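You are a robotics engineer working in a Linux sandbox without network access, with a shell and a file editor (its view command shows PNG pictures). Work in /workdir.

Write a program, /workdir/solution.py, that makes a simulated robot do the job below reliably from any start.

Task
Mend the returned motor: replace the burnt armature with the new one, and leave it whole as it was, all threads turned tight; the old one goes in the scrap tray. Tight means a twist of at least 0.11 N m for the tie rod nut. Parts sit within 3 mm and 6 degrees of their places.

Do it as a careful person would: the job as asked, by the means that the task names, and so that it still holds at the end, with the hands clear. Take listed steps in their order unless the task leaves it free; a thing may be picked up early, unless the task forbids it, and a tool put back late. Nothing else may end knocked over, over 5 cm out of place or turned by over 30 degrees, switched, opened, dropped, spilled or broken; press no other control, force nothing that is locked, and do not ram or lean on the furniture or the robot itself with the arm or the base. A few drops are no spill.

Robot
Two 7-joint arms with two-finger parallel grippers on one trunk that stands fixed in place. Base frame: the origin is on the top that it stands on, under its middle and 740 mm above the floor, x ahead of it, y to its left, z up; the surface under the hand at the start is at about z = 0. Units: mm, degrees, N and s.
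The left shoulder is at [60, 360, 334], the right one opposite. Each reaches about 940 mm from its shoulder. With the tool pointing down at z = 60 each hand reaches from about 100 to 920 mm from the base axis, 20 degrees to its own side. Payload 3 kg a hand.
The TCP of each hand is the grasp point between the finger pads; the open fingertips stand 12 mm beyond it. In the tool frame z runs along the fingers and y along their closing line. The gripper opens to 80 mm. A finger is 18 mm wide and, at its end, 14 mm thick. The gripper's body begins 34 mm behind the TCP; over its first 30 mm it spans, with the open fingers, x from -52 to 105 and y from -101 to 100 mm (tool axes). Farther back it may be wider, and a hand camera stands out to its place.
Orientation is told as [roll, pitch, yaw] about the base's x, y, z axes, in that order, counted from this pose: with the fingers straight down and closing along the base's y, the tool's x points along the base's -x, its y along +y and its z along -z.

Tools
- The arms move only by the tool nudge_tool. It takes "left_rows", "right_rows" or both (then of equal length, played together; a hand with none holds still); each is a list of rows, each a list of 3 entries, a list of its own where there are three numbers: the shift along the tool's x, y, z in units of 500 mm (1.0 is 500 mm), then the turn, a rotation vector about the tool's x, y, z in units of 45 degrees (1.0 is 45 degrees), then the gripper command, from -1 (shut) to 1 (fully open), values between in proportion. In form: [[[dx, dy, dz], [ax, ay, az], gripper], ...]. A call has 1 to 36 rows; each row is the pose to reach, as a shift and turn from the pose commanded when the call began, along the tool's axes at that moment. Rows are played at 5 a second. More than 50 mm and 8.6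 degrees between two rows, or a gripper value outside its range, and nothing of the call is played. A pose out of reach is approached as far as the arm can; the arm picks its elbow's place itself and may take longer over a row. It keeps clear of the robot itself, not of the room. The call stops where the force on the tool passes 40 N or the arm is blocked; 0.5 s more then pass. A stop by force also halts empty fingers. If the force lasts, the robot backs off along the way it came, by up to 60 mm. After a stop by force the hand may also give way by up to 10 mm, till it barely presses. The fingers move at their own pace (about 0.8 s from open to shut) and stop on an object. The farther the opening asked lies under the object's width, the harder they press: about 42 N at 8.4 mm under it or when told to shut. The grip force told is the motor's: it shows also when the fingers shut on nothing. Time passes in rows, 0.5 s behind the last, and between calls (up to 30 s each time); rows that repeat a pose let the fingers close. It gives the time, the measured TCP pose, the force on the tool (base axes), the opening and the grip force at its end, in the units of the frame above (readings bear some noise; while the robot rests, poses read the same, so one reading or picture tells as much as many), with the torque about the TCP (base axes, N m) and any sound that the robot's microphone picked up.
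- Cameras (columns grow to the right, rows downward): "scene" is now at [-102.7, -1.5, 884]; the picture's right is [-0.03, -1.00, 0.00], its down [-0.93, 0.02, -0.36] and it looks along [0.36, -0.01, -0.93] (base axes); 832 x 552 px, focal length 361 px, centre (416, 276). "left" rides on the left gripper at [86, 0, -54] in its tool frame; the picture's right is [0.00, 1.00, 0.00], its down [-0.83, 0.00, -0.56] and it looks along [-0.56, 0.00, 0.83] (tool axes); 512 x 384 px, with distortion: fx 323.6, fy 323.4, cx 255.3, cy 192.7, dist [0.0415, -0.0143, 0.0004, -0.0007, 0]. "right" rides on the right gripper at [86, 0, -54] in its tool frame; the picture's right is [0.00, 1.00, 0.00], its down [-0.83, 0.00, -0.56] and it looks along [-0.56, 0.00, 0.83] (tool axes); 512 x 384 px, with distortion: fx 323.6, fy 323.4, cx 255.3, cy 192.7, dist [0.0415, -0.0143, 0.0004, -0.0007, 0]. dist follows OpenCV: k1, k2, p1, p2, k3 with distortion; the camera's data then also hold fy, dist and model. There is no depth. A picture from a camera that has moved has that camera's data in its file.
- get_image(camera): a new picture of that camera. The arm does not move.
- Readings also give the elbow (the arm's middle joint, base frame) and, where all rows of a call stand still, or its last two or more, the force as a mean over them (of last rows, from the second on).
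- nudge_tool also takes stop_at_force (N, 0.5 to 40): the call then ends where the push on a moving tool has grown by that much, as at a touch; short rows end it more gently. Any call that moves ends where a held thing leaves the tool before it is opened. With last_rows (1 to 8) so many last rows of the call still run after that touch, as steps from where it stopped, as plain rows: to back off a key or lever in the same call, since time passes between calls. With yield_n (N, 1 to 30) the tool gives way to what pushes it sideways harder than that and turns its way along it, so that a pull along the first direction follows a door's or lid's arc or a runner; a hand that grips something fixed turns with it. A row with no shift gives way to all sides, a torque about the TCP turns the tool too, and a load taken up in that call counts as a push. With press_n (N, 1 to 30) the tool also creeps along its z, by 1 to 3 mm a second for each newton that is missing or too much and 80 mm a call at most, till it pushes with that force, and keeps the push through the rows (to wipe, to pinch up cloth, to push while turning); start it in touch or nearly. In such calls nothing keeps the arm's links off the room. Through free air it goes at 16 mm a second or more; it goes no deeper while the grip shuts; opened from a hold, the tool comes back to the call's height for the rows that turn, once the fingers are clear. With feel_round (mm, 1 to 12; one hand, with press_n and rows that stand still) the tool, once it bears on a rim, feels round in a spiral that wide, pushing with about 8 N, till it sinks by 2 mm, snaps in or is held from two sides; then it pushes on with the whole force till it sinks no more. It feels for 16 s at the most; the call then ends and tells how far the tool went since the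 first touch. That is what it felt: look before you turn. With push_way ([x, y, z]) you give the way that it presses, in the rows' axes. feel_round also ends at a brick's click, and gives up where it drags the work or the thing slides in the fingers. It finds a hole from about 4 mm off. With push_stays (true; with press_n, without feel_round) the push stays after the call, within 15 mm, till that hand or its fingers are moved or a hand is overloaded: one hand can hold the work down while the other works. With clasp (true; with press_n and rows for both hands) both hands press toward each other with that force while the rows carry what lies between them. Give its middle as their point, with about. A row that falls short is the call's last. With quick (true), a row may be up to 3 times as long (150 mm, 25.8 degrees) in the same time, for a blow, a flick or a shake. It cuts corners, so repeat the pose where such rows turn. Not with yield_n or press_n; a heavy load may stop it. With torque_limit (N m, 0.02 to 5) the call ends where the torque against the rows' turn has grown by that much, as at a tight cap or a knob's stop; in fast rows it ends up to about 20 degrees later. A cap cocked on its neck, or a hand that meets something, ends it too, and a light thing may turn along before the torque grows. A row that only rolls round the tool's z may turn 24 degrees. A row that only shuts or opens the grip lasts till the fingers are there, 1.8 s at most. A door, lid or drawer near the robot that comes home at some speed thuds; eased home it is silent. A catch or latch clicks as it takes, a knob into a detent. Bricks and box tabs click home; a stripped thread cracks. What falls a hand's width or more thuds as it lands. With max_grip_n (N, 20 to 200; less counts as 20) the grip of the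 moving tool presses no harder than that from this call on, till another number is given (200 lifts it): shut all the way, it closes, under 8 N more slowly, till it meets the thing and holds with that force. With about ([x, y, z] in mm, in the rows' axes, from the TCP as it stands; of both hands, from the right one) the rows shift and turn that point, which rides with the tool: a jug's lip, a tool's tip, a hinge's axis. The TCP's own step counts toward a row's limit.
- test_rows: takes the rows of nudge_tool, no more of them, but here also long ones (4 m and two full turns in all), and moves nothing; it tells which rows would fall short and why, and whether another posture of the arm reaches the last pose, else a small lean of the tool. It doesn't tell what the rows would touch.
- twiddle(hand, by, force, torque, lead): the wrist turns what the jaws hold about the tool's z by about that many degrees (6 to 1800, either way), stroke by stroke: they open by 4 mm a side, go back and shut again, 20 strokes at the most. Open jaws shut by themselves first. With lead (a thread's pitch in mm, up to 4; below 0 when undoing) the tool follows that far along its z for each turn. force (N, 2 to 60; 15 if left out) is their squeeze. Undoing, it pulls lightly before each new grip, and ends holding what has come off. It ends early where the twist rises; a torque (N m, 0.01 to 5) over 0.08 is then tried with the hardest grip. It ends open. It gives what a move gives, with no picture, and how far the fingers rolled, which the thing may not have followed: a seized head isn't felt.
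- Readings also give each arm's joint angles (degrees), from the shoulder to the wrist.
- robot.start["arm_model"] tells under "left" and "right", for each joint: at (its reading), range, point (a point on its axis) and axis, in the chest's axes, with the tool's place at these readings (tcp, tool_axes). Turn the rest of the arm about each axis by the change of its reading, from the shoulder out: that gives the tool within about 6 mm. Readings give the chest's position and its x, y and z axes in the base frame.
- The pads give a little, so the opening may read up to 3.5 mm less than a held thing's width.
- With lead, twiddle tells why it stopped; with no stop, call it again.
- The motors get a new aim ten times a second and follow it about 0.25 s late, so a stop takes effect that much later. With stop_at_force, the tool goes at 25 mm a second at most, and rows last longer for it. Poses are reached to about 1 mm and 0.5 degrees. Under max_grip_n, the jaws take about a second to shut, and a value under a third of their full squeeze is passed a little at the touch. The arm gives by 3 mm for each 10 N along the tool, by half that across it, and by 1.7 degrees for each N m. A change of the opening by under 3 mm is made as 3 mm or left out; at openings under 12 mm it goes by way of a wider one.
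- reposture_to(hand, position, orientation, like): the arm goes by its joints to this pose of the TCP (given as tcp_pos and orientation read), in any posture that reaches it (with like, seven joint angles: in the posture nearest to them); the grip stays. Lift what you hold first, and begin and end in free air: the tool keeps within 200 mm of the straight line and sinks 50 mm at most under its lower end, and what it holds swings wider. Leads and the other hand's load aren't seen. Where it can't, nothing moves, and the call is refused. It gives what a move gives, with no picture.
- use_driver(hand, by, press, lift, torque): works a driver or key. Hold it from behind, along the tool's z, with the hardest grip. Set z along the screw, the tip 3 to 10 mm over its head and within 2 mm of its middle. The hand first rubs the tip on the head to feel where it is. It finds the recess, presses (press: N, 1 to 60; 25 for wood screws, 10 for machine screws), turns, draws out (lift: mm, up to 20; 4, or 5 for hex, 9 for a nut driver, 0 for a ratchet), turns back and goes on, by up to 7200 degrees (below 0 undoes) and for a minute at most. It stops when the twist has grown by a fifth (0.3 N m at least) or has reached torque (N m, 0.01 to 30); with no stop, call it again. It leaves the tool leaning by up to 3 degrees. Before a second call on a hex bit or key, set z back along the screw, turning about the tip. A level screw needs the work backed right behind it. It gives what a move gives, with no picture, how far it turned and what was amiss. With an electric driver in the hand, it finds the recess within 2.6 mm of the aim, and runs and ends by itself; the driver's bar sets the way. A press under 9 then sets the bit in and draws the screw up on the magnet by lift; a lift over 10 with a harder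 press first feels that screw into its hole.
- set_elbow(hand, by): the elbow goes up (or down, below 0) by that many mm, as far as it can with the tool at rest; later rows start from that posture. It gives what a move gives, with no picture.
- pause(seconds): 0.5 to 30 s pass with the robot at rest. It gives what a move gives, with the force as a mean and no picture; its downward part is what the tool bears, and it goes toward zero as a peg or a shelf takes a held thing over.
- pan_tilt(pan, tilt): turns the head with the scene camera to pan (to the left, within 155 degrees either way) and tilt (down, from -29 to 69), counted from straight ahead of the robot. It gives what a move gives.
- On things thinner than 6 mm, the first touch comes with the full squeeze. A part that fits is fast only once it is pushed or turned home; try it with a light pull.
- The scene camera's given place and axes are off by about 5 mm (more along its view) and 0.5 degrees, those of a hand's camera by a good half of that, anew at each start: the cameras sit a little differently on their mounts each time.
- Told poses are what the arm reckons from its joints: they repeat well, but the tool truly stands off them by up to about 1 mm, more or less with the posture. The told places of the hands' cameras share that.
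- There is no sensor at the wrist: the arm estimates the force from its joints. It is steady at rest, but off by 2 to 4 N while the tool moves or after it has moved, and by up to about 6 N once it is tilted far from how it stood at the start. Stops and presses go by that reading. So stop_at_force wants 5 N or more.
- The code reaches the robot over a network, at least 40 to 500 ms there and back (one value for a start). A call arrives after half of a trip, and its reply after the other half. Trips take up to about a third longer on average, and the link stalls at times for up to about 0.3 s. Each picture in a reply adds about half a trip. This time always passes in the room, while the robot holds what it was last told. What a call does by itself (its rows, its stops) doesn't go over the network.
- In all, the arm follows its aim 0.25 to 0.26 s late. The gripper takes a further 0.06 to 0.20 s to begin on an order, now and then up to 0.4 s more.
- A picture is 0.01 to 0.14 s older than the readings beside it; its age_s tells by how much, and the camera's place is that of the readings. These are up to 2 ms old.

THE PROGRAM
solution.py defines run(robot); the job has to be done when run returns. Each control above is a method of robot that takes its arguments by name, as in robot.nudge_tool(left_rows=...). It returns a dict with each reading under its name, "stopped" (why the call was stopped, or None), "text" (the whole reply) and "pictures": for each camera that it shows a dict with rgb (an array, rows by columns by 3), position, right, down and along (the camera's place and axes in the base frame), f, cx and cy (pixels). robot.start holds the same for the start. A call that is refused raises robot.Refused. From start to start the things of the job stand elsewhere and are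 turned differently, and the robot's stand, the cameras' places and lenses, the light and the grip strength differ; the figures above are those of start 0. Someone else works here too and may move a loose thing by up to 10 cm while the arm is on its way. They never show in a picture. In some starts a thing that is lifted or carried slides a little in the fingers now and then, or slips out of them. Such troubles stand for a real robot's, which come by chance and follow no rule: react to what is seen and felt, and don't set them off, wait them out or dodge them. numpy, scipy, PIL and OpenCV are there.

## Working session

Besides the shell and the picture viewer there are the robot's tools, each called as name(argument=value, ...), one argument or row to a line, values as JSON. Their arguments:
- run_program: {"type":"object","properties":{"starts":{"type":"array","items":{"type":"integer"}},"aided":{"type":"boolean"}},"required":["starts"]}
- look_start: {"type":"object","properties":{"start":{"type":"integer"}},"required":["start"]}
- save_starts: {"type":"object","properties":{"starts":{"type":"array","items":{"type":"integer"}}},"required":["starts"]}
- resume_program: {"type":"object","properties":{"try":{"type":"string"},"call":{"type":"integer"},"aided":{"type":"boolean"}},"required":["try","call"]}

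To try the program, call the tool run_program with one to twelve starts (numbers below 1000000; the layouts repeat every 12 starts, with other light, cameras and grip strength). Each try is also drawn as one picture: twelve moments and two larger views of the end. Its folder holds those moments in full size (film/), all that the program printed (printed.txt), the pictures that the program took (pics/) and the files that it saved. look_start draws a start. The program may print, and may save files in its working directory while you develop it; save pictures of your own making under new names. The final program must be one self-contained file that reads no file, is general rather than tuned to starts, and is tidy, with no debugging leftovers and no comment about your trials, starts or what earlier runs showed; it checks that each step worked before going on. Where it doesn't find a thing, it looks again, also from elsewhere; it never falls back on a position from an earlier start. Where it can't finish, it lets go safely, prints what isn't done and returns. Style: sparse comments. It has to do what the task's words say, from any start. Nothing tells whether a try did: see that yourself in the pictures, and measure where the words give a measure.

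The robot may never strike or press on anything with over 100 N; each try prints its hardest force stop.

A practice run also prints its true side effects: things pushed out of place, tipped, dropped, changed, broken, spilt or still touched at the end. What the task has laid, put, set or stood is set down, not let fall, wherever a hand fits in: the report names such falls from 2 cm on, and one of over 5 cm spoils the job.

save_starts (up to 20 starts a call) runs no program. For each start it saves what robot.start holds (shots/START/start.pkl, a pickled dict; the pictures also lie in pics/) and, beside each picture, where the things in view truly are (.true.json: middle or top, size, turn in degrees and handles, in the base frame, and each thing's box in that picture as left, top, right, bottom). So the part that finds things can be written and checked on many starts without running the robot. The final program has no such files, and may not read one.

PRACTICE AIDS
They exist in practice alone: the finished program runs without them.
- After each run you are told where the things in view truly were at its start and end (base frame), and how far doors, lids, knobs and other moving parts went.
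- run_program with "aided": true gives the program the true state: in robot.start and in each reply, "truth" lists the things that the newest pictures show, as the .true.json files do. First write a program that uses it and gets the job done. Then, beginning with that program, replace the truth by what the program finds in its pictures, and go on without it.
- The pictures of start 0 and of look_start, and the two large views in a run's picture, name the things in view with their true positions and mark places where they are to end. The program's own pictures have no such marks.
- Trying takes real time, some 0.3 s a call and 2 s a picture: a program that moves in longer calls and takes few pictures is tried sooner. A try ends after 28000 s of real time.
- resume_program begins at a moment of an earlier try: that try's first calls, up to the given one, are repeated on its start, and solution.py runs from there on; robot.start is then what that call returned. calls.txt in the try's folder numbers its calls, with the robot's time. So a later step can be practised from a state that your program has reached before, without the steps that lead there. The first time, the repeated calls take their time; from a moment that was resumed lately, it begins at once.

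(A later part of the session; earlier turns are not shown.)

```bash
cd /workdir && cat src/1_shapes.py src/2_arm.py
```

```text
"""Replaces the armature of the returned motor.

The left hand strips and rebuilds the motor. The right hand holds the old armature while its
bearing is pulled, lays it in the tray, and holds the new one upright for the left hand to take.
Units are mm, degrees and N, in the base frame.
"""
from collections import namedtuple
from functools import partial
from itertools import chain, product

import cv2
import numpy as np
from scipy.spatial.transform import Rotation

UP = np.array([0.0, 0.0, 1.0])
DOWN_AXES = np.diag([-1.0, 1.0, -1.0])
ROD = 31.0  # from the motor's axis to a tie rod
CORE_RADIUS = 15.0


def turn(yaw):
    return Rotation.from_euler('z', yaw, degrees=True).as_matrix()


def frame(yaw, pitch=0.0, roll=0.0):
    """Tool axes: fingers down, then pitched about their closing line, rolled and turned."""
    return Rotation.from_euler('ZXY', [yaw, roll, pitch], degrees=True).as_matrix() @ DOWN_AXES


def along(yaw):
    return turn(yaw)[:, 0]


def direction(vector):
    return np.degrees(np.arctan2(vector[1], vector[0]))


def yaw_of(axes):
    return direction(np.cross(axes[:, 1], UP))


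def wrap(angle, period=360.0):
    return (angle + period / 2) % period - period / 2


def level(point, z):
    return np.array([point[0], point[1], z], float)


def apart(a, b):
    return np.hypot(a[0] - b[0], a[1] - b[1])


def ramp(value, zero, one):
    return np.clip((value - zero) / (one - zero), 0, 1)


# Shapes: convex pieces under the colour they show, with the long side along x and the foot at z = 0.

def post(radius, low, high, x=0.0):
    a = np.linspace(0, 2 * np.pi, 48, endpoint=False)
    return np.vstack([np.c_[x + radius * np.cos(a), radius * np.sin(a), 0 * a + z] for z in (low, high)])


def flange(radius, low, high):
    return np.vstack([post(radius, low, high), post(6, low, high, -ROD), post(6, low, high, ROD)])


def roller(radius, start, end, height=CORE_RADIUS):
    return post(radius, start, end)[:, ::-1] + height * UP


def on_edge(piece):
    """A flange as it stands on one of its straight sides, with its axis along x."""
    return (piece @ turn(31).T)[:, [2, 0, 1]] + 22 * UP


def block(length, width, high):
    return np.array([[x * length / 2, y * width / 2, z] for x in (-1, 1) for y in (-1, 1) for z in (0, high)])


def footprint(length, width):
    return np.array([[x * length / 2, y * width / 2, 1] for x in np.linspace(-1, 1, 7) for y in (-1, 0, 1)])


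# Marks are small round features, such as holes, that give the place more exactly than an outline.
# least is the score that the thing must reach in a close view.
Shape = namedtuple('Shape', 'period layers marks least', defaults=[(), 0.3])
Fit = namedtuple('Fit', 'score place yaw')


def coloured(period, colour, pieces, marks=()):
    return Shape(period, [(colour, pieces)], marks, 0.48)


def holes(radius, z, *offsets):
    return [('dark', post(radius, z, z, x)) for x in offsets]


NUT = coloured(0, 'red', [post(7.2, 3.5, 14)], holes(1.9, 14, 0))
UPTURNED_NUT = coloured(0, 'red', [post(7.2, 1.5, 12), post(5, 12, 14)], holes(1.9, 14, 0))
LYING_NUT = coloured(360, 'red', [roller(7.2, -7, 5, 7.2), roller(5, 5, 7, 7.2)])
SPACER = coloured(0, 'brass', [post(6, 1, 8)], holes(2.6, 8, 0))
LYING_SPACER = coloured(180, 'brass', [roller(6, -4, 4, 6)])
BEARING = coloured(0, 'grey', [post(9.5, 0, 7)], holes(2.5, 7, 0))
LYING_BEARING = coloured(180, 'grey', [roller(9.5, -3.5, 3.5, 9.5)])
RING = coloured(180, 'brown', [flange(22, 0, 12)], holes(2.8, 12, -ROD, ROD))
LYING_RING = coloured(360, 'brown', [on_edge(flange(22, -6, 6)) @ turn(90)])
SHIELD = coloured(180, 'teal', [flange(22.5, 23, 27), post(22, 0, 27)], holes(2.8, 27, -ROD, ROD))
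UPTURNED_SHIELD = coloured(180, 'teal', [flange(22.5, 0, 4), post(22, 0, 27)])
LYING_SHIELD = coloured(360, 'teal', [roller(22, -11.5, 11.5, 22), on_edge(flange(22.5, -15.5, -11.5))])
BODY = [roller(12, -17, 17.5), roller(15, -12.5, 12.5)]
ARMATURE = Shape(360, [('solid', BODY + [roller(2.5, -45, 55.7), roller(6.3, 17, 35.5)]),
                       ('copper', [roller(6.3, 19.5, 35.5)])], (), 0.45)
BURNT = Shape(360, [('grey', BODY + [roller(2.5, -45, 0)]), ('steel', [roller(2.5, -45, -22)])], (), 0.45)
SCRAP = Shape(360, [('dark', BODY + [roller(6.3, 17, 35.5)])], (), 0.5)
MOTOR = Shape(180, [('red', [post(7, 115, 129, -ROD), post(7, 115, 129, ROD)]),
                    ('teal', [flange(22.5, 111, 115), post(22, 88, 115)])], holes(1.9, 129, -ROD, ROD))
RODS = Shape(180, [('solid', [post(2, 110, 122, x) for x in (-ROD, ROD)])],
             [('solid', post(2, 110, 122, x)) for x in (-ROD, ROD)])
ROD_TIP = Shape(0, [('steel', [post(2, 116, 122)])], [('steel', post(2, 116, 122))])
STAND = coloured(180, 'grey', [block(104, 40, 35), block(148, 22, 4)])
TRAY = coloured(180, 'red', [block(170, 120, 30)])
BIN = Shape(180, [('solid', [block(160, 140, 70)])])
LEAFLET = Shape(360, [('solid', [np.array([[x, y, z] for y in (-210, 210) for x, z in ((0, 0), (42, 60), (90, 0))])])])
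LEAFLET_FACE = np.array([[x, y, 1.42 * x] for x in range(0, 200, 24) for y in range(-228, 229, 24)])
ROBOT = [np.vstack([post(radius, z, z + 40, x) for z in range(0, 300, 80) for x in xs]) + [0, y, 0]
         for radius, xs, y in ((80, [0], 0), (88, [-20, 60], -360), (88, [-20, 60], 360))]

SEEN = 0.3
CLEAR_ROWS = 272  # lower down in a hand camera's picture are the fingers


class View:
    """A picture, split into colours by their hue relative to the green mat."""

    def __init__(self, picture, shift=0.0, rows=None):
        self.picture = picture
        self.origin = np.array(picture['position'], float) + shift
        self.axes = np.array([picture[key] for key in ('right', 'down', 'along')], float)
        light = np.log(cv2.GaussianBlur(np.asarray(picture['rgb'], np.float32), (0, 0), 0.7) + 4)
        hue = light[..., ::2] - light[..., 1:2]
        mat = np.array([-0.62, -0.31], np.float32)
        for spread in ((0.3, 0.2), (0.2, 0.08)):
            alike = (np.abs(hue - mat) < spread).all(-1)
            if alike.sum() > 2000:
                mat = np.median(hue[alike], axis=0)
        r, b = np.moveaxis(hue - mat, -1, 0)
        seen = np.zeros_like(r)
        seen[1:rows or -1, 1:-1] = 1
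        solid = ramp(np.maximum(abs(r) / 0.3, abs(b) / 0.13), 0.8, 1.6)
        bright = np.exp(light.max(-1))
        colours = dict(solid=solid, dark=1 - bright / np.median(bright),
                       red=ramp(r, 0.8, 1.7) * ramp(b, -0.3, -0.1),
                       teal=ramp(b, 0.08, 0.24) * ramp(r, 0.42, 0.25),
                       copper=ramp(r, 0.45, 0.85) * ramp(b, 0.02, -0.1),
                       brown=ramp(r, 0.35, 0.8) * ramp(b, 0.13, 0.02),
                       brass=ramp(r, 0.2, 0.5) * ramp(b, -0.25, -0.6),
                       steel=ramp(r, 0.2, 0.5) * ramp(r, 1.0, 0.8) * ramp(b, -0.1, 0.1),
                       grey=solid * ramp(r, 1.0, 0.8) * ramp(b, -0.15, 0.0))
        self.colours = {name: seen * share for name, share in colours.items()}

    def project(self, points):
        x, y, depth = np.moveaxis((points - self.origin) @ self.axes.T, -1, 0)
        x, y = x / np.maximum(depth, 1), y / np.maximum(depth, 1)
        k1, k2, p1, p2, _ = self.picture.get('dist', [0] * 5)
        r2 = np.minimum(x * x + y * y, 2)
        scale = 1 + k1 * r2 + k2 * r2 * r2
        u = x * scale + 2 * p1 * x * y + p2 * (r2 + 2 * x * x)
        v = y * scale + 2 * p2 * x * y + p1 * (r2 + 2 * y * y)
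        f = self.picture['f']
        return (np.float32(f * u + self.picture['cx']), np.float32(self.picture.get('fy', f) * v + self.picture['cy']))

    def blot(self, corners):
        """Takes a convex body out of the picture."""
        corners = corners[(corners - self.origin) @ self.axes[2] > 30]
        if len(corners):
            outline = cv2.convexHull(np.int32(np.round(np.c_[self.project(corners)])))
            for share in self.colours.values():
                cv2.fillConvexPoly(share, outline, 0)

    def sample(self, colour, points):
        return cv2.remap(self.colours[colour], *self.project(points), cv2.INTER_LINEAR)

    def cast(self, points, z):
        """Where the points appear to lie on the level z."""
        rays = points - self.origin
        return self.origin + rays * (z - self.origin[2]) / rays[:, 2:]

    def match(self, shape, place, yaws, reach, cell, blur, possible=None):
        """Slides the shape's outlines over a plan of the picture; a perfect fit scores 1."""
        corners = np.vstack([piece for _, pieces in shape.layers for piece in pieces])
        z = place[2] + corners[:, 2].mean()
        outlines = [[[(self.cast(piece @ turn(yaw).T + place, z) - place)[:, :2] / cell for piece in pieces]
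                     for _, pieces in shape.layers] for yaw in yaws]
        half = int(max(abs(piece).max() for o in outlines for pieces in o for piece in pieces) + 4 * blur / cell) + 2
        slide = int(reach / cell) + 1
        steps = np.arange(-half - slide, half + slide + 1) * cell
        plane = np.stack([*np.meshgrid(steps + place[0], steps + place[1]), np.full((len(steps),) * 2, z)], -1)
        plans = [self.sample(colour, plane) for colour, _ in shape.layers]
        scores = np.ones((len(yaws), 2 * slide + 1, 2 * slide + 1), np.float32)
        for score, outline in zip(scores, outlines):
            for plan, pieces in zip(plans, outline):
                mask = np.zeros((2 * half + 1,) * 2, np.uint8)
                for piece in pieces:
                    cv2.fillConvexPoly(mask, cv2.convexHull(np.int32(np.round((piece + half) * 16))), 1, shift=4)
                mask = np.float32(mask)
                kernel = -cv2.Laplacian(cv2.GaussianBlur(mask, (0, 0), blur / cell), -1)
                fit = cv2.matchTemplate(plan, kernel / (kernel * mask).sum(), cv2.TM_CCORR)
                score *= np.maximum(fit, 1e-3) ** (1 / len(plans))
        if possible:
            scores *= possible(plane[half:-half, half:-half])
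        k, v, u = np.unravel_index(scores.argmax(), scores.shape)
        shift = np.array([summit(scores[k, v]) - slide, summit(scores[k, :, u]) - slide, 0]) * cell
        yaw = np.interp(summit(scores.max((1, 2))), np.arange(len(yaws)), yaws)
        return Fit(float(scores[k, v, u]), place + shift, yaw)

    def pixel(self, place):
        return np.linalg.norm(place - self.origin) / self.picture['f']

    def search(self, shape, place, reach, possible=None):
        """Looks for the shape, turned any way, within reach of a place."""
        cell = max(1.0, self.pixel(place))
        fit = self.match(shape, place, np.arange(0, shape.period or 1, 8.0), reach, cell, 2 * cell, possible)
        return self.refine(shape, fit.place, fit.yaw, 6 * cell)

    def refine(self, shape, place, yaw, reach=6.0):
        pixel = self.pixel(place + shape.layers[0][1][0][:, 2].max() * UP)
        yaws = yaw + (np.arange(-8, 9, 2.0) if shape.period else np.zeros(1))
        return self.match(shape, np.array(place, float), yaws, reach, pixel, 3 * pixel)

    def mark(self, fit, colour, piece):
        spot = turn(fit.yaw) @ piece.mean(0)
        pixel = self.pixel(fit.place + spot)
        shape = Shape(0, [(colour, [piece - level(piece.mean(0), 0)])])
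        return self.match(shape, fit.place + level(spot, 0), [0.0], 3.0, pixel / 3, 1.5 * pixel)

    def pinpoint(self, shape, fit):
        """Corrects the fit of an outline by the shape's marks."""
        marks = [self.mark(fit, *mark) for mark in shape.marks]
        if not marks or min(mark.score for mark in marks) < 0.12:
            return fit
        line = marks[-1].place - marks[0].place
        return Fit(fit.score, np.mean([mark.place for mark in marks], 0),
                   fit.yaw + (line.any() and wrap(direction(line) - fit.yaw, 180)))

    def discord(self, shape, guess):
        """How far the shape's hole lies from where its outline puts it."""
        outline = self.refine(shape, guess.place, guess.yaw)
        hole = self.mark(outline, *shape.marks[0])
        return apart(hole.place, outline.place) if hole.score > 0.2 else np.inf

    def trace(self, shape, place):
        """Fits a small shape, turned any way, closely enough to tell its ends apart."""
        pixel = self.pixel(place)
        return self.match(shape, place, np.arange(0, shape.period, 6.0), 4, pixel / 2, 1.5 * pixel)

    def locate(self, shape, guess, reach):
        fit = self.refine(shape, guess.place, guess.yaw, reach)
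        if shape.period and fit.score < 0.6:
            turned = self.search(shape, guess.place, reach)
            if turned.score > fit.score:
                fit = turned._replace(yaw=guess.yaw + wrap(turned.yaw - guess.yaw, shape.period))
        return self.pinpoint(shape, self.refine(shape, fit.place, fit.yaw))


def mean_fit(fits, shape):
    first, second = fits[0], fits[-1]
    yaw = first.yaw + wrap(second.yaw - first.yaw, shape.period or 360) / 2
    return Fit(min(first.score, second.score), (first.place + second.place) / 2, yaw)


def height_of(shape):
    return max(piece[:, 2].max() for _, pieces in shape.layers for piece in pieces)


def summit(values):
    i = int(np.argmax(values))
    if not 0 < i < len(values) - 1:
        return i
    before, top, after = values[i - 1:i + 2]
    return i + 0.5 * (after - before) / max(2 * top - before - after, 1e-9)


class Mishap(Exception):
    """A step went wrong; another go at it may succeed."""


class Refusal(Mishap):
    """The robot would not play a call."""


class Shortfall(Mishap):
    """A hand did not get to its aim."""


class Cramped(Mishap):
    """A hand has no room for a grasp."""


class Unseen(Mishap):
    """A thing was not found."""


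# A hand camera's place on its tool, and the way through the middle of the clear part of its picture.
CAMERA, SIGHT = np.array([86.0, 0.0, -54.0]), np.array([-0.42, 0.0, 0.91])


def hand_points(opening):
    """Points on the fingers, body and camera of a hand, in the tool frame."""
    fingers = [[x, side * (opening / 2 + share * width), z]
               for z, width in ((12, 14), (0, 14), (-12, 24), (-24, 38)) for x in (-9, 9)
               for side in (-1, 1) for share in (0, 0.5, 1)]
    body = [[x, y, z] for x in np.linspace(-50, 50, 6) for y in np.linspace(-101, 101, 11) for z in (-35, -100)
            if z == -35 or abs(x) == 50 or abs(y) == 101]
    camera = [[x, y, z] for x in (78, 105) for y in (-25, 0, 25) for z in (-40, -80)]
    return np.vstack([fingers, body, camera, post(60, -240, -160)[::6]])


class Arm:
    """Moves one hand to poses in the base frame, keeping track of the pose last commanded."""

    def __init__(self, rig, name, side):
        self.rig, self.name, self.side = rig, name, side
        self.base = np.array([60.0, 360.0 * side, 0.0])
        self.rest, self.gate = np.array([10.0, 920.0 * side, 400.0]), np.array([400.0, 460.0 * side, 380.0])
        self.hub = np.array([270.0, -60.0, 330.0]) if side > 0 else self.gate
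        self.grip = 1.0
        self.load, self.grasp, self.foot, self.skew, self.hang, self.held_gap = None, None, None, 0.0, 0.0, 0.0
        self.camera_shift = np.zeros(3)
        self.resync()

    def reading(self, key):
        return np.array(self.rig.readings[f'{self.name}_{key}'], float)

    @property
    def place(self):
        return self.reading('tcp_pos')

    @property
    def axes(self):
        return Rotation.from_euler('xyz', self.reading('orientation'), degrees=True).as_matrix() @ DOWN_AXES

    @property
    def yaw(self):
        return yaw_of(self.axes)

    @property
    def gap(self):
        return float(self.reading('finger_gap'))

    @property
    def wrist(self):
        """The last joint's angle off the middle of its range."""
        return self.side * (self.reading('joint angles')[6] + 45)

    def twist(self, place, yaw):
        """About what the wrist reads at this place and yaw, for a hand that points down."""
        out = np.asarray(place) - self.base
        return wrap(yaw - np.degrees(np.arctan2(out[..., 1], out[..., 0])) + 45 * self.side)

    def ease(self, places, yaw, axes):
        """How far a pose keeps from the limits of the arm's comfortable range."""
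        wrist = places - 210 * axes[:, 2] - self.base
        reach = np.hypot(wrist[..., 0], wrist[..., 1])
        stretch = np.hypot(reach, wrist[..., 2] - 334)
        return np.minimum.reduce([reach - 290, 785 - stretch, 135 - abs(self.twist(places, yaw))])

    def can_follow(self, poses):
        reply = self.rig.call('test_rows', **self.rows(poses[::-(len(poses) // 36 + 1)][::-1]))
        return f'{self.name} hand would fall short' not in reply

    def resync(self, mm=0.4, degrees=0.2):
        self.aim, self.aim_axes = self.place, self.axes
        self.doubt = np.diag([mm ** 2] * 3 + [np.radians(degrees) ** 2] * 3)

    def track(self, place, axes, free):
        """Filters the commanded pose, which is never told, from the readings after free moves."""
        carry = np.eye(6)
        carry[:3, 3:] = np.cross(place - self.aim, np.eye(3))
        self.doubt = carry @ self.doubt @ carry.T + np.diag([1e-3] * 3 + [1e-8] * 3)
        far = np.linalg.norm(place - self.aim) > 8 or np.trace(axes.T @ self.aim_axes) < 2.99
        self.aim, self.aim_axes = place, axes
        if free and far:
            miss = np.r_[self.place - place, Rotation.from_matrix(self.axes @ axes.T).as_rotvec()]
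            if np.linalg.norm(miss[:3]) > 5 or np.linalg.norm(miss[3:]) > 0.04:
                self.resync()
                raise Shortfall(f'the {self.name} hand fell short of its aim')
            gain = self.doubt @ np.linalg.inv(self.doubt + np.diag([0.3] * 3 + [np.radians(0.3) ** 2] * 3))
            change = gain @ miss
            self.doubt -= gain @ self.doubt
            self.aim, self.aim_axes = place + change[:3], Rotation.from_rotvec(change[3:]).as_matrix() @ axes

    def path(self, place, axes, step, start=None, arc=False, turning=(0, 1)):
        """Poses along a line, or an arc round the arm's base; the hand turns the way that its wrist allows."""
        origin, origin_axes = start or (self.aim, self.aim_axes)
        first, last = (Rotation.from_matrix(a @ DOWN_AXES).as_euler('ZXY', degrees=True) for a in (origin_axes, axes))
        change = wrap(last - first)
        swing = wrap(direction(place - self.base) - direction(origin - self.base))
        if abs(change[0]) > 10:
            twist = self.wrist + wrap(self.twist(origin, first[0]) - self.wrist)
            change[0] = self.twist(place, last[0]) - twist + swing
        swing *= arc
        way = turn(-swing) @ (place - self.base) + self.base - origin
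        length = np.hypot(np.linalg.norm(way), np.radians(swing) * max(apart(p, self.base) for p in (origin, place)))
        count = int(max(length / step, abs(change).sum() / 8 / np.ptp(turning))) + 1
        limit = [max(430, origin[0], place[0]), np.inf, np.inf]
        return [(np.minimum(self.base + turn(share * swing) @ (origin + share * way - self.base), limit),
                 frame(*(first + ramp(share, *turning) * change)[[0, 2, 1]]))
                for share in np.arange(1, count + 1) / count]

    def rows(self, poses):
        back, rows, spin = self.aim_axes.T, [], np.zeros(3)
        for place, axes in poses:
            last, spin = spin, Rotation.from_matrix(back @ axes).as_rotvec(degrees=True)
            if np.linalg.norm(spin - last) > 180:
                spin *= 1 - 360 / np.linalg.norm(spin)
            rows.append([(back @ (place - self.aim) / 500).tolist(), (spin / 45).tolist(), self.grip])
        return {f'{self.name}_rows': rows}

    def heed(self, stopped, asked_for=False):
        if stopped and (not asked_for or 'left the tool' in stopped):
            raise (Shortfall if 'arm near' in stopped else Mishap)(f'the {self.name} hand was stopped: {stopped}')
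        return stopped

    def play(self, poses, free=True, **options):
        """Tells whether a touch that was asked for ended the move."""
        for i in range(0, len(poses), 36):
            batch = poses[i:i + 36]
            reply = self.rig.call('nudge_tool', **self.rows(batch), **options)
            if self.heed(reply['stopped'], bool(options)):
                return True
            if 'out of reach' in reply['text']:
                self.resync()
            self.track(*batch[-1], free)
        return False

    def move(self, place, axes=None, step=35.0, free=True):
        self.play(self.path(np.array(place, float), self.aim_axes if axes is None else axes, step), free)

    def rise(self, z, step=20.0):
        """A wrist that has flipped over stops the hand on the way up; then the arm goes on by its joints."""
        try:
            if z > self.aim[2]:
                self.move(level(self.aim, z), step=step)
        except Shortfall:
            if abs(self.reading('joint angles')[4]) < 120:
                raise
            self.go_by_joints(level(self.aim, max(z, 300)))

    def roll(self, angle, pitch=0.0, step=22.0, **options):
        """Turns the hand clockwise about its own axis, advancing as on a thread of this pitch."""
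        angles = np.linspace(0, angle, int(abs(angle) / step) + 2)[1:]
        return self.play([(self.aim + self.aim_axes[:, 2] * pitch * a / 360, self.aim_axes @ turn(a)) for a in angles],
                         False, **options)

    def swing(self, angle):
        """Turns the arm as a whole about its base."""
        self.play([(self.base + turn(a) @ (self.aim - self.base), turn(a) @ self.aim_axes)
                   for a in np.linspace(0, angle, 25)[1:]])

    def wandered(self):
        """The arm picks its elbow's place itself, and drifts into twisted postures."""
        return abs(self.reading('joint angles')[[2, 4]]).max() > 40

    def reposture(self, place, yaw=None):
        """Out of a twisted posture the wrist swings wide, so the arm first turns away from the wall."""
        if self.wandered() and apart(self.aim, self.gate) < 50:
            self.swing(55 * self.side)
            self.go_by_joints(self.aim)
        self.go_by_joints(place, yaw)

    def go_by_joints(self, place, yaw=None):
        """Goes to a pose in free air, ending with the elbow above the line to the hand."""
        yaw = -self.twist(place, 0) if yaw is None else yaw
        like = [-self.side * direction(place - self.base), 0, 0, 120, 0, 60, self.side * self.twist(place, yaw) - 45]
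        shares = [1.0]
        for _ in range(8):
            angles, share = self.reading('joint angles'), shares.pop()
            try:
                reply = self.rig.call('reposture_to', hand=self.name, position=place.tolist(),
                                      orientation=[0, 0, float(wrap(yaw))], like=(angles + share * (like - angles)).tolist())
            except Refusal:
                shares += [share, share / 2]
                continue
            self.resync()
            self.heed(reply['stopped'])
            if not shares:
                return
        if apart(self.aim, place) > 10:
            raise Mishap(f'the {self.name} arm finds no way to its station')

    def feel(self, place, force=7.0, step=2.0):
        """Creeps toward a place and tells whether something stopped the hand."""
        return self.play(self.path(np.array(place, float), self.aim_axes, step), False, stop_at_force=force)

    def settle(self, place, axes, point):
        """Brings a point of the tool to a place, coming down anew until the joints' stiction is made up for."""
        aim = place - axes @ point
        for _ in range(5):
            self.play(self.path(aim + 6 * UP, axes, 10) + self.path(aim, axes, 2, (aim + 6 * UP, axes)), False)
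            miss = level(place - self.place - self.axes @ point, 0)
            if np.linalg.norm(miss) < 0.25:
                break
            aim = aim + 0.8 * miss

    def jaws(self, opening):
        self.grip = float(np.clip(opening / 40 - 1, -1, 1))
        for _ in range(2):
            if not self.rig.call('nudge_tool', **self.rows([(self.aim, self.aim_axes)]))['stopped']:
                return
        raise Mishap(f'the {self.name} fingers met something')

    def close_on(self, width, under=3.5, over=2.5):
        self.jaws(0)
        if not width - under < self.gap < width + over:
            raise Mishap(f'the {self.name} hand closed to {self.gap:.0f} mm on a thing of {width:.0f} mm')

    def hold(self, name, fit, grasp=None):
        """Notes where the foot of the gripped thing lies in the tool frame; the jaws have centred it."""
        self.load, self.grasp, self.skew = name, grasp, self.yaw - fit.yaw
        self.held_gap = min(self.gap, grasp.width) if grasp else self.gap
        self.foot = self.axes.T @ (fit.place - self.place) * [1, 0, 1]
        self.hang = self.place[2] - fit.place[2]

    def release(self, opening):
        self.load, self.hang = None, 0.0
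        self.jaws(opening)

    def twiddle(self, **arguments):
        reply = self.rig.call('twiddle', hand=self.name, **arguments)
        self.grip = -1.0 if self.reading('finger_force') > 5 else min(self.gap / 40 - 1, 1.0)
        return reply['stopped'] or '', abs(reply.get('fingers rolled', 0))

    def look(self):
        picture = self.rig.call('get_image', camera=self.name)['pictures'][self.name]
        return View(picture, self.axes @ self.camera_shift, CLEAR_ROWS)


class Rig:
    def __init__(self, robot):
        self.robot, self.readings = robot, dict(robot.start)
        self.left, self.right = Arm(self, 'left', 1), Arm(self, 'right', -1)
        self.missing = {}  # what has gone astray, and where it was last

    def call(self, control, **arguments):
        before = [self.left.place, self.right.place]
        try:
            reply = getattr(self.robot, control)(**arguments)
        except self.robot.Refused as refusal:
            raise Refusal(f'{control} was refused: {refusal}') from None
        self.readings.update(reply)
        if reply.get('stopped') or control == 'twiddle':
            self.left.resync()
            self.right.resync()
        for arm, place in zip((self.left, self.right), before):
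            if arm.load and arm.gap < 0.6 * arm.held_gap:
                name, arm.load, arm.hang = arm.load, None, 0.0
                self.missing[name] = level(arm.place if reply.get('stopped') else place, 0)
                arm.resync()
                raise Mishap(f'the {name} slipped out of the {arm.name} hand')
        return reply
```

```bash
cd /workdir && cat src/3_bench.py; cat dev/tail.py
```

```text
def box_distance(*beyond):
    """Signed distance to a box, from how far a point lies beyond each pair of its faces."""
    return np.sqrt(sum(np.maximum(b, 0) ** 2 for b in beyond)) + np.minimum(np.maximum.reduce(beyond), 0)


class Grasp(namedtuple('Grasp', 'site width opening yaw pitch roll cost', defaults=[0.0] * 4)):
    """A way to hold a thing; the TCP's site and the hand's yaw are counted in the thing's own frame."""

    def pose(self, place, yaw):
        return place + turn(yaw) @ self.site, frame(yaw + self.yaw, self.pitch, self.roll)


def armature_grasps():
    """Ways to pick a lying armature out of a tight place.

    The skew ones straighten it as the jaws shut; the last ones pinch the ends of its core, above the shaft.
    """
    grasps = []
    sites = ((0, 30, 20, 0.6, 0), (31, 12.5, 20, 0.7, 4), (-36, 5, 30, 0.95, 8), (47, 5, 30, 0.75, 11))
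    for site, width, most_skew, widening, cost in sites:
        for skew in range(-most_skew, most_skew + 1, 10):
            opening = width + 14 + widening * abs(skew)
            for yaw in (skew, skew + 180):
                for pitch, roll in ((0, 0), (0, -12), (0, 12), (-15, 0), (15, 0)):
                    height = 17.5 + abs(roll) / 75 * (opening / 2 + 14) + abs(pitch) / 10
                    grasps.append(Grasp(np.array([site, 0, height]), width, opening, yaw, pitch, roll,
                                        cost + abs(skew) / 8 + abs(roll) / 3 + abs(pitch) / 6))
    return grasps + [Grasp((35 + abs(pitch) / 14) * UP, 30, 50, yaw, pitch, 0, 12 + abs(pitch) / 6)
                     for yaw in (90, 270) for pitch in (0, -18, 18, 35)]


def round_grasps(name, posture):
    """Ways to take a part off the bench; all but those that cost nothing serve only to move it into the open."""
    part = PARTS[name]
    if (name, posture) == ('ring', 'lying'):
        part = part._replace(width=part.height, hang=46)
    sides = [(yaw, part.width, 0) for yaw in range(0, 360, 12)]
    if part.shape.period and posture != 'upturned':
        sides = [(skew + half, part.width, abs(skew) / 5 + half / 180) for skew in range(-30, 31, 10) for half in (0, 180)]
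        sides += [(yaw, 2 * ROD + 12, 9) for yaw in (90, 270) if posture != 'lying']
    grasps = []
    for (yaw, width, cost), pitch, shift in product(sides, (0, -12, 12, -20, 20, -27, 27, 35), (0, -5, 5)):
        cost += abs(pitch) / 3 + abs(shift)
        grasps.append(Grasp((part.hang + abs(pitch) / 12) * UP + shift * along(yaw), width,
                            min(width + (12 if cost else 16), 80), yaw, pitch, 0, cost and cost + 15))
    return grasps


def righting_grasps(name, posture):
    """Ways to take a fallen part, and the way to put it down so that it tips over; a nut onto its collar."""
    width = PARTS[name].width
    if name == 'ring':
        return [Grasp(46 * UP, 12, 28, yaw) for yaw in (0, 180)], Grasp(40 * UP, 12, 40, roll=35)
    if name == 'shield' and posture == 'lying':
        return [Grasp(np.array([1.0, 0, 27]), width, 58)], Grasp(25 * UP, width, 76, pitch=50)
    if name == 'shield':
        return [Grasp(20 * UP, width, 58, yaw) for yaw in (90, 270)], None

    def slanted(yaw, pitch, lift):
        return Grasp((7 + lift) * UP - frame(yaw, pitch) @ [-4.5, 0, 8], width, width + 16, yaw, pitch)

    yaws = range(0, 360, 30) if posture == 'upturned' else [180] if name in NUTS else [0, 180]
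    return [slanted(yaw, 45, 0) for yaw in yaws], slanted(0, -25, 2)


class Bench:
    """Where the things stand, and how much room they leave."""

    # Each thing's bulk, as boxes of length, width and height.
    BULK = {'motor': [(146, 98, 6), (98, 70, 36), (46, 46, 116), (60, 34, 116), (77, 16, 130)],
            'stand': [(104, 40, 36), (148, 22, 7)],
            'tray': [(172, 122, 30)], 'left bin': [(170, 160, 70)], 'right bin': [(170, 160, 70)],
            'armature': [(112, 8, 19), (72, 14, 22), (36, 30, 30)], 'old armature': [(112, 20, 25), (80, 74, 44)],
            'shield': [(74, 45, 27)], 'ring': [(74, 44, 12)], 'bearing': [(19, 19, 7)], 'spacer': [(12, 12, 8)],
            'first nut': [(15, 15, 14)], 'second nut': [(15, 15, 14)]}
    UNKNOWN = [(40, 40, 40)]

    def __init__(self, things=()):
        self.things = dict(things)
        self.failed = []  # poses at which a grasp has gone wrong

    def room(self, points, without=()):
        """The least distance from the points (last axis but one) to anything on the bench."""
        x, y, z = np.moveaxis(np.float32(points), -1, 0)
        shoulders = np.hypot(np.hypot(np.maximum(abs(x - 60) - 70, 0), abs(y) - 360), z - 334) - 62
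        gaps = np.minimum.reduce([np.hypot(x, y) - 55, np.hypot(x - 60, abs(y) - 360) - 85, shoulders, 600 - x])
        for name, fit in self.things.items():
            if name in without:
                continue
            c, s, _ = map(float, along(fit.yaw))
            dx, dy = x - float(fit.place[0]), y - float(fit.place[1])
            u, v = c * dx + s * dy, abs(c * dy - s * dx)
            if name == 'leaflet':
                gaps = np.minimum(gaps, box_distance(np.maximum(0.57 * z - 0.82 * u, z - 270), -u, v - 215) - 5)
            else:
                for length, width, height in self.BULK.get(name, self.UNKNOWN):
                    gaps = np.minimum(gaps, box_distance(abs(u) - length / 2, v - width / 2, z - height))
        return gaps.min(-1)

    def vacant(self, places):
        """Whether a loose thing may lie at these places."""
        inside = (places[..., 0] > -110) & (abs(places[..., 1]) < 640)
        return inside & (self.room(places[..., None, :] * [1, 1, 0] + 8 * UP, set(self.things) - {'leaflet'}) > 0)

    def blot(self, view, names, lowest):
        """Takes out of a view what these things have above a height, so that they are not mistaken for another."""
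        for piece in ROBOT:
            view.blot(piece)
        for name in names:
            boxes = [block(*np.add(box, [6, 6, 2])) for box in self.BULK.get(name, []) if box[2] > lowest]
            for piece in [LEAFLET_FACE] if name == 'leaflet' else boxes:
                view.blot(piece @ turn(self.things[name].yaw).T + self.things[name].place)
        return view

    def hand_room(self, places, axes, opening, without=()):
        return self.room(np.asarray(places)[..., None, :] + hand_points(opening) @ axes.T, without)

    def merit(self, arm, grasp, places, yaw, without=()):
        """Rates a grasp of a thing that lies at these places; below 0 it is too tight or too awkward."""
        tool, axes = grasp.pose(places, yaw)
        ease = arm.ease(tool, yaw + grasp.yaw, axes)
        room = self.hand_room(tool, axes, grasp.opening, without)
        failures = sum((np.linalg.norm(tool - place, axis=-1) < 10)
                       * (10 * (np.trace(axes.T @ other) > 2.95) + 8 * ramp(abs(axes[:, 1] @ other[:, 1]), 0.4, 0.9))
                       for place, other in self.failed)
        comfort = np.minimum(ease / 3, 3 + np.minimum(ease, 30) / 15)
        return np.minimum(room, 20) + 3 * np.minimum(room - 3, 0) + comfort - 5 - grasp.cost - failures

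    def above(self, place, axes, opening, without):
        """Where a hand begins to feel its way down to a place: the higher, the less room it has."""
        return next(place + z * UP for z in (45, 70, 95) if z == 95 or self.hand_room(place + z * UP, axes, opening, without) > 6)

    def reaches(self, arm, place, axes):
        poses = arm.ease(place, yaw_of(axes), axes) > -28 and self.route(arm, place + 45 * UP, axes)
        return bool(poses) and arm.can_follow(poses + [(place, axes)])

    def best_grasp(self, arm, grasps, name):
        fit = self.things[name]
        grasps = [grasp for grasp in grasps if self.hand_room(*grasp.pose(*fit[1:]), grasp.opening, [name]) > -2]
        grasps.sort(key=lambda grasp: -self.merit(arm, grasp, fit.place, fit.yaw, [name]))
        for _ in range(2 if grasps else 0):
            for grasp in grasps[:6] + grasps[6::len(grasps) // 14 + 1]:
                if self.reaches(arm, *grasp.pose(fit.place, fit.yaw)):
                    return grasp
            self.straighten(arm)
        raise Cramped(f'the {arm.name} hand has no room at the {name}')

    def free_spots(self, name, uses, keep_clear=None):
        """Places and turns for a thing, the best first, at which each (arm, grasp) of uses can handle it."""
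        grid = np.array([[x, y, 0] for x in range(100, 500, 12) for y in range(-330, 470, 12)], float)
        grid = grid[self.room(grid[:, None] + UP, [name]) > 12]
        length, width, height = np.max(self.BULK[name], 0)
        outline = footprint(length, width)
        spin = self.room(grid[:, None] + post(115, 190, 190)[:48:2]) - 5
        spin = np.minimum(spin, (np.hypot(grid[:, 0] - 60, grid[:, 1] + 360) - 230) / 3)
        way = np.linspace(grid, self.things['motor'].place, 12, axis=1) + UP
        near = np.hypot(*(way[:, -1] - grid)[:, :2].T) / 80
        if name != 'armature':
            near = 2 * near + 6 * (self.room(way, set(self.things) - {'tray'}) < 20)
        if name not in ARMATURES:
            taker = uses[-1][0]
            near -= 2 * np.minimum(taker.ease(grid + 15 * UP, -taker.twist(grid, 0), DOWN_AXES) + 4, 0)
        if keep_clear is not None:
            low = keep_clear[keep_clear[:, 2] < height + 10]
            spin = np.minimum(spin, np.linalg.norm((grid[:, None] - low)[..., :2], axis=-1).min(1) - length / 2 - 10)
        yaws, scores = range(0, 360, 30), []
        for yaw in yaws:
            around = self.room(grid[:, None] + outline @ turn(yaw).T, [name]) - 15
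            merits = [self.merit(arm, grasp, grid, yaw, [name]) for arm, grasp in uses]
            scores.append(np.minimum.reduce(merits + [around, np.minimum(spin, 16)]) - near)
        return [Fit(scores[k][i], grid[i], yaws[k])
                for k, i in zip(*np.unravel_index(np.argsort(-np.array(scores), None)[:2000], np.shape(scores)))]

    def spin_height(self, place, least):
        """The lowest height at which a hand can turn all the way round over a place, if there is one."""
        for z in least + np.arange(0, 150, 15):
            if min(self.hand_room(level(place, z), frame(yaw), 60) for yaw in range(0, 360, 30)) > 15:
                return z
        return None

    def look_at(self, arm, place, distance, avoid=None):
        """A picture of a place, from as steeply above as the arm allows and if need be from another side."""
        poses = []
        for yaw, pitch, further in product(range(0, 360, 20), (25, 10, -5), (0, 70)):
            axes = frame(yaw, pitch)
            tool = place - axes @ (CAMERA + (distance + further) * SIGHT)
            merit = min(arm.ease(tool, yaw, axes), 50) + 2 * min(self.hand_room(tool, axes, arm.gap), 30)
            if avoid is None or abs(wrap(yaw - avoid)) > 70:
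                poses.append((merit + pitch - further / 5 - abs(wrap(yaw - arm.yaw)) / 20, tool, axes))
        self.enter(arm)
        for _, tool, axes in sorted(poses, key=lambda pose: -pose[0])[:32:4]:
            if self.cross(arm, tool, axes):
                break
        return arm.look()

    def load_points(self, arm):
        """Points on the underside of what a hand holds, in the tool frame."""
        if not (arm.load in ARMATURES and arm.grasp):
            return post(38 if arm.load else 0, arm.hang, arm.hang)[:48:4]
        site, axes = arm.grasp.pose(np.zeros(3), 0)
        return (np.vstack([footprint(length, width) for length, width, _ in self.BULK[arm.load]]) - site) @ axes

    def route(self, arm, place, axes):
        """A way up, across and down, as low as is clear for the hand and what hangs from it; None if none is."""
        points = np.vstack([hand_points(arm.gap), self.load_points(arm)])
        routes = []
        floor, step = (55 + arm.hang, 20) if arm.load else (150, 35)
        lowest = np.clip(floor, *sorted([place[2], arm.aim[2]]))
        for z in np.arange(lowest, max(lowest, 400) + 1, 25):
            start, end = level(arm.aim, max(z, arm.aim[2])), level(place, max(z, place[2]))
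            for turning in ((0, 1), (0.5, 1), (0, 0.5), (0.35, 0.65)):
                poses = arm.path(end, axes, step, (start, arm.aim_axes), True, turning)
                room = np.minimum(self.room(np.array([p + points @ a.T for p, a in poses])), 25)
                if start[2] > arm.aim[2] + 1:
                    poses = arm.path(start, arm.aim_axes, 25) + poses
                if z > place[2] + 1:
                    poses += arm.path(place, axes, 25, poses[-1])
                if room.min() > -5:
                    routes.append((room.min() + room.mean() - z / 50, poses))
        routes.sort(key=lambda route: -route[0])
        return next((poses for _, poses in routes[:10] if arm.can_follow(poses)), None)

    def cross(self, arm, place, axes):
        poses = self.route(arm, place, axes)
        try:
            return bool(poses) and not arm.play(poses)
        except Shortfall:
            return False

    def edge_out(self, arm):
        """Takes a hand sideways out from under the other arm's shoulder, where it cannot rise."""
        if arm.aim[2] > 250 or apart(arm.aim, arm.base * [1, -1, 1]) > 250:
            return
        points = np.vstack([hand_points(arm.gap), self.load_points(arm)]) @ arm.aim_axes.T
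        for distance, yaw in [(0, 0), *product((25, 50, 80), range(-90, 91, 30))]:
            place = arm.aim + distance * along(yaw)
            way = np.vstack([np.linspace(arm.aim, place, 5), np.linspace(place, level(place, 300), 10)])
            clear = not distance or self.room(way[:, None] + points).min() > min(self.room(arm.aim + points), 5) - 1
            if clear and arm.can_follow([(point, arm.aim_axes) for point in way]):
                if distance:
                    arm.move(place, step=15)
                return

    def enter(self, arm):
        """Readies an arm for work on the bench."""
        self.edge_out(arm)
        if apart(arm.aim, arm.rest) < 50:
            arm.reposture(arm.gate)
            if arm.hub is not arm.gate:
                arm.reposture(arm.hub)
        elif arm.wandered() and not arm.load:
            self.straighten(arm)

    def straighten(self, arm):
        self.edge_out(arm)
        if not self.cross(arm, arm.hub, frame(-arm.twist(arm.hub, 0))):
            arm.rise(330)
        arm.reposture(arm.hub)

    def try_travel(self, arm, place, axes):
        if apart(arm.aim, place) > 70:
            self.enter(arm)
        if self.cross(arm, place, axes):
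            return True
        self.straighten(arm)
        return self.cross(arm, place, axes)

    def travel(self, arm, place, axes):
        if not self.try_travel(arm, place, axes):
            raise Mishap(f'the {arm.name} hand finds no way to its aim')

    def retire(self, arm):
        if apart(arm.aim, arm.rest) > 50:
            self.travel(arm, arm.gate, frame(-arm.twist(arm.gate, 0)))
            arm.reposture(arm.rest)


# ---- dev tail ----
import pickle, base64, functools, traceback, time as _time
np.set_printoptions(suppress=True, precision=2, linewidth=250)
LOG = open('log.txt', 'w')
DEPTH = [0]


def log(*a):
    print(' ' * DEPTH[0], *a, file=LOG, flush=True)


def short(v):
    if isinstance(v, Fit):
        return 'Fit(%.2f %s %.1f)' % (v.score, v.place, v.yaw)
    if isinstance(v, Shape):
        return next((k for k, s in globals().items() if s is v), 'shape')
    if isinstance(v, Arm):
        return v.name[0].upper()
    if isinstance(v, Grasp):
        return 'Grasp(%s %s)' % (v.site, np.array(v[1:]))
    if isinstance(v, np.ndarray) and v.shape == (3, 3):
        return 'ypr%s' % Rotation.from_matrix(v @ DOWN_AXES).as_euler('ZXY', degrees=True)[[0, 2, 1]].round(1)
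    if isinstance(v, (list, tuple)) and len(v) > 4:
        return '[%d]' % len(v)
    if isinstance(v, (list, tuple)):
        return '(' + ' '.join(map(short, v)) + ')'
    if isinstance(v, (float, np.floating)):
        return '%.2f' % v
    if isinstance(v, (View, Job, Bench)):
        return ''
    return str(v)


def state(a):
    return '| #%d t%.0f p%s %s e%s F%s T%.2f gap %.1f/%.0f j%s' % (CALLS[0], a.rig.readings['time_s'], a.place, short(a.axes), a.place - a.aim, a.reading('wrist_force'), a.reading('torque')[2], a.gap, a.reading('finger_force'), a.reading('joint angles')[[0, 2, 4, 6]].astype(int))


def spy(cls, names, before=False):
    for n in names.split():
        if not hasattr(cls, n):
            continue
        def make(f, n=n):
            @functools.wraps(f)
            def g(self, *a, **k):
                head = '%s%s(%s)' % (short(self) + '.' if cls is Arm else '', n, ' '.join([short(x) for x in a] + ['%s=%s' % (x, short(y)) for x, y in k.items()]))
                if before:
                    log('>', head)
                    DEPTH[0] += 1
                try:
                    r = f(self, *a, **k)
                except Mishap as m:
                    log('!!', head, m, state(self) if cls is Arm else '')
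                    raise
                finally:
                    if before:
                        DEPTH[0] -= 1
                if not before or r is not None:
                    log(head if not before else '< ' + n, '->', short(r), state(self) if cls is Arm else getattr(self, 'askew', None) or '')
                if n in TRUTH_AFTER:
                    truth()
                return r
            return g
        setattr(cls, n, make(getattr(cls, n)))


CALLS, PICS = [0], [0]
LAST = {}
SHOWN = {}
TRUTH_AFTER = {'look'}


def truth():
    for t in LAST.get('truth', []):
        if any(n in t['name'] for n in ('bin',)):
            continue
        c = t.get('centre') or t.get('top')
        line = '%s %s yaw %s tilt %s' % (t['name'], c, t.get('yaw'), t.get('tilt'))
        if line not in SHOWN:
            SHOWN[line] = 1
            log('      truth', line)


_call = Rig.call


def call(self, control, **arguments):
    CALLS[0] += 1
    r = _call(self, control, **arguments)
    LAST.update(r)
    if control == 'twiddle':
        log('   TWIDDLE', ' / '.join(l for l in r['text'].split('\n') if not l.startswith(('left_', 'right_', 'chest', 'head', 'time', 'truth')))[:500])
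    if r.get('stopped'):
        log('   STOP #%d' % CALLS[0], control, r['stopped'][:150])
        if 'left the tool' in r['stopped']:
            log('#### SLIP', self.left.load, self.left.place, self.right.load, self.right.place, r['time_s'])
    odd = {k: v for k, v in r.items() if not k.startswith(('left_', 'right_', 'left j', 'right j', 'chest', 'head', 'time', 'text', 'truth', 'pict', 'stop', 'taken', 'every row'))}
    if odd:
        log('   odd #%d' % CALLS[0], str(odd)[:260])
    return r


Rig.call = call
spy(Arm, 'feel settle close_on release twiddle look reposture hold roll')
spy(View, 'locate search discord trace')
spy(Bench, 'best_grasp reaches edge_out')
spy(Job, ' '.join(n for n in vars(Job) if not n.startswith('_') and n not in ('steps', 'site', 'views', 'attempt', 'sightings', 'spare_is_ready', 'overview', 'is_sideways', 'is_ready', 'core_grasp', 'is_at_handover', 'engage', 'hand_for', 'swing_right', 'withdraw', 'hunt', 'isolate', 'seek') and callable(getattr(Job, n))), True)

_steps, _init, _run = Job.steps, Job.__init__, run
ARM_KEYS = 'aim aim_axes doubt grip load foot skew hang camera_shift held_gap grasp'.split()


def dump(job):
    plain = lambda v: ('Fit', tuple(v)) if isinstance(v, Fit) else v
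    return dict(calls=CALLS[0], things={k: tuple(v) for k, v in job.things.items()},
                arms=[{k: (tuple(a.grasp) if k == 'grasp' and a.grasp else getattr(a, k)) for k in ARM_KEYS if hasattr(a, k)} for a in (job.left, job.right)],
                reserved={k: tuple(v) for k, v in job.reserved.items()},
                rest={k: plain(v) for k, v in vars(job).items() if k not in ('rig', 'bench', 'left', 'right', 'things', 'reserved')})


def steps(self):
    out, states = [], {}
    for i, (what, step) in enumerate(_steps(self)):
        def go(i=i, what=what, step=step):
            log('==== STEP', i, what, 'after call', CALLS[0], 't', self.rig.readings['time_s'])
            if i not in states:
                states[i] = pickle.dumps(dump(self))
                pickle.dump(states, open('states.pkl', 'wb'))
            return step()
        if FIRST <= i <= FINAL:
            out.append((what, go))
    return out


def init(self, robot):
    _init(self, robot)
    JOB.append(self)
    if STATE:
        s = pickle.loads(base64.b64decode(STATE))
        CALLS[0] = s['calls']
        self.things.update({k: Fit(*v) for k, v in s['things'].items()})
        self.reserved.update({k: Fit(*v) for k, v in s['reserved'].items()})
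        for a, d in zip((self.left, self.right), s['arms']):
            vars(a).update(d)
            a.grasp = a.grasp and (SIDE if a.grasp[1:5] == SIDE[1:5] else Grasp(*a.grasp))
        vars(self).update({k: Fit(*v[1]) if isinstance(v, tuple) and v[:1] == ('Fit',) else v for k, v in s['rest'].items()})


JOB = []
Job.steps, Job.__init__ = steps, init


def run(robot):
    try:
        _run(robot)
        log('==== END calls', CALLS[0], 't', LAST.get('time_s'))
    except Exception:
        log('==== CRASH', traceback.format_exc())
        print('CRASH', traceback.format_exc()[-300:])
        for cam in ('left', 'right', 'scene'):
            JOB[0].rig.call('get_image', camera=cam)
            truth()
```

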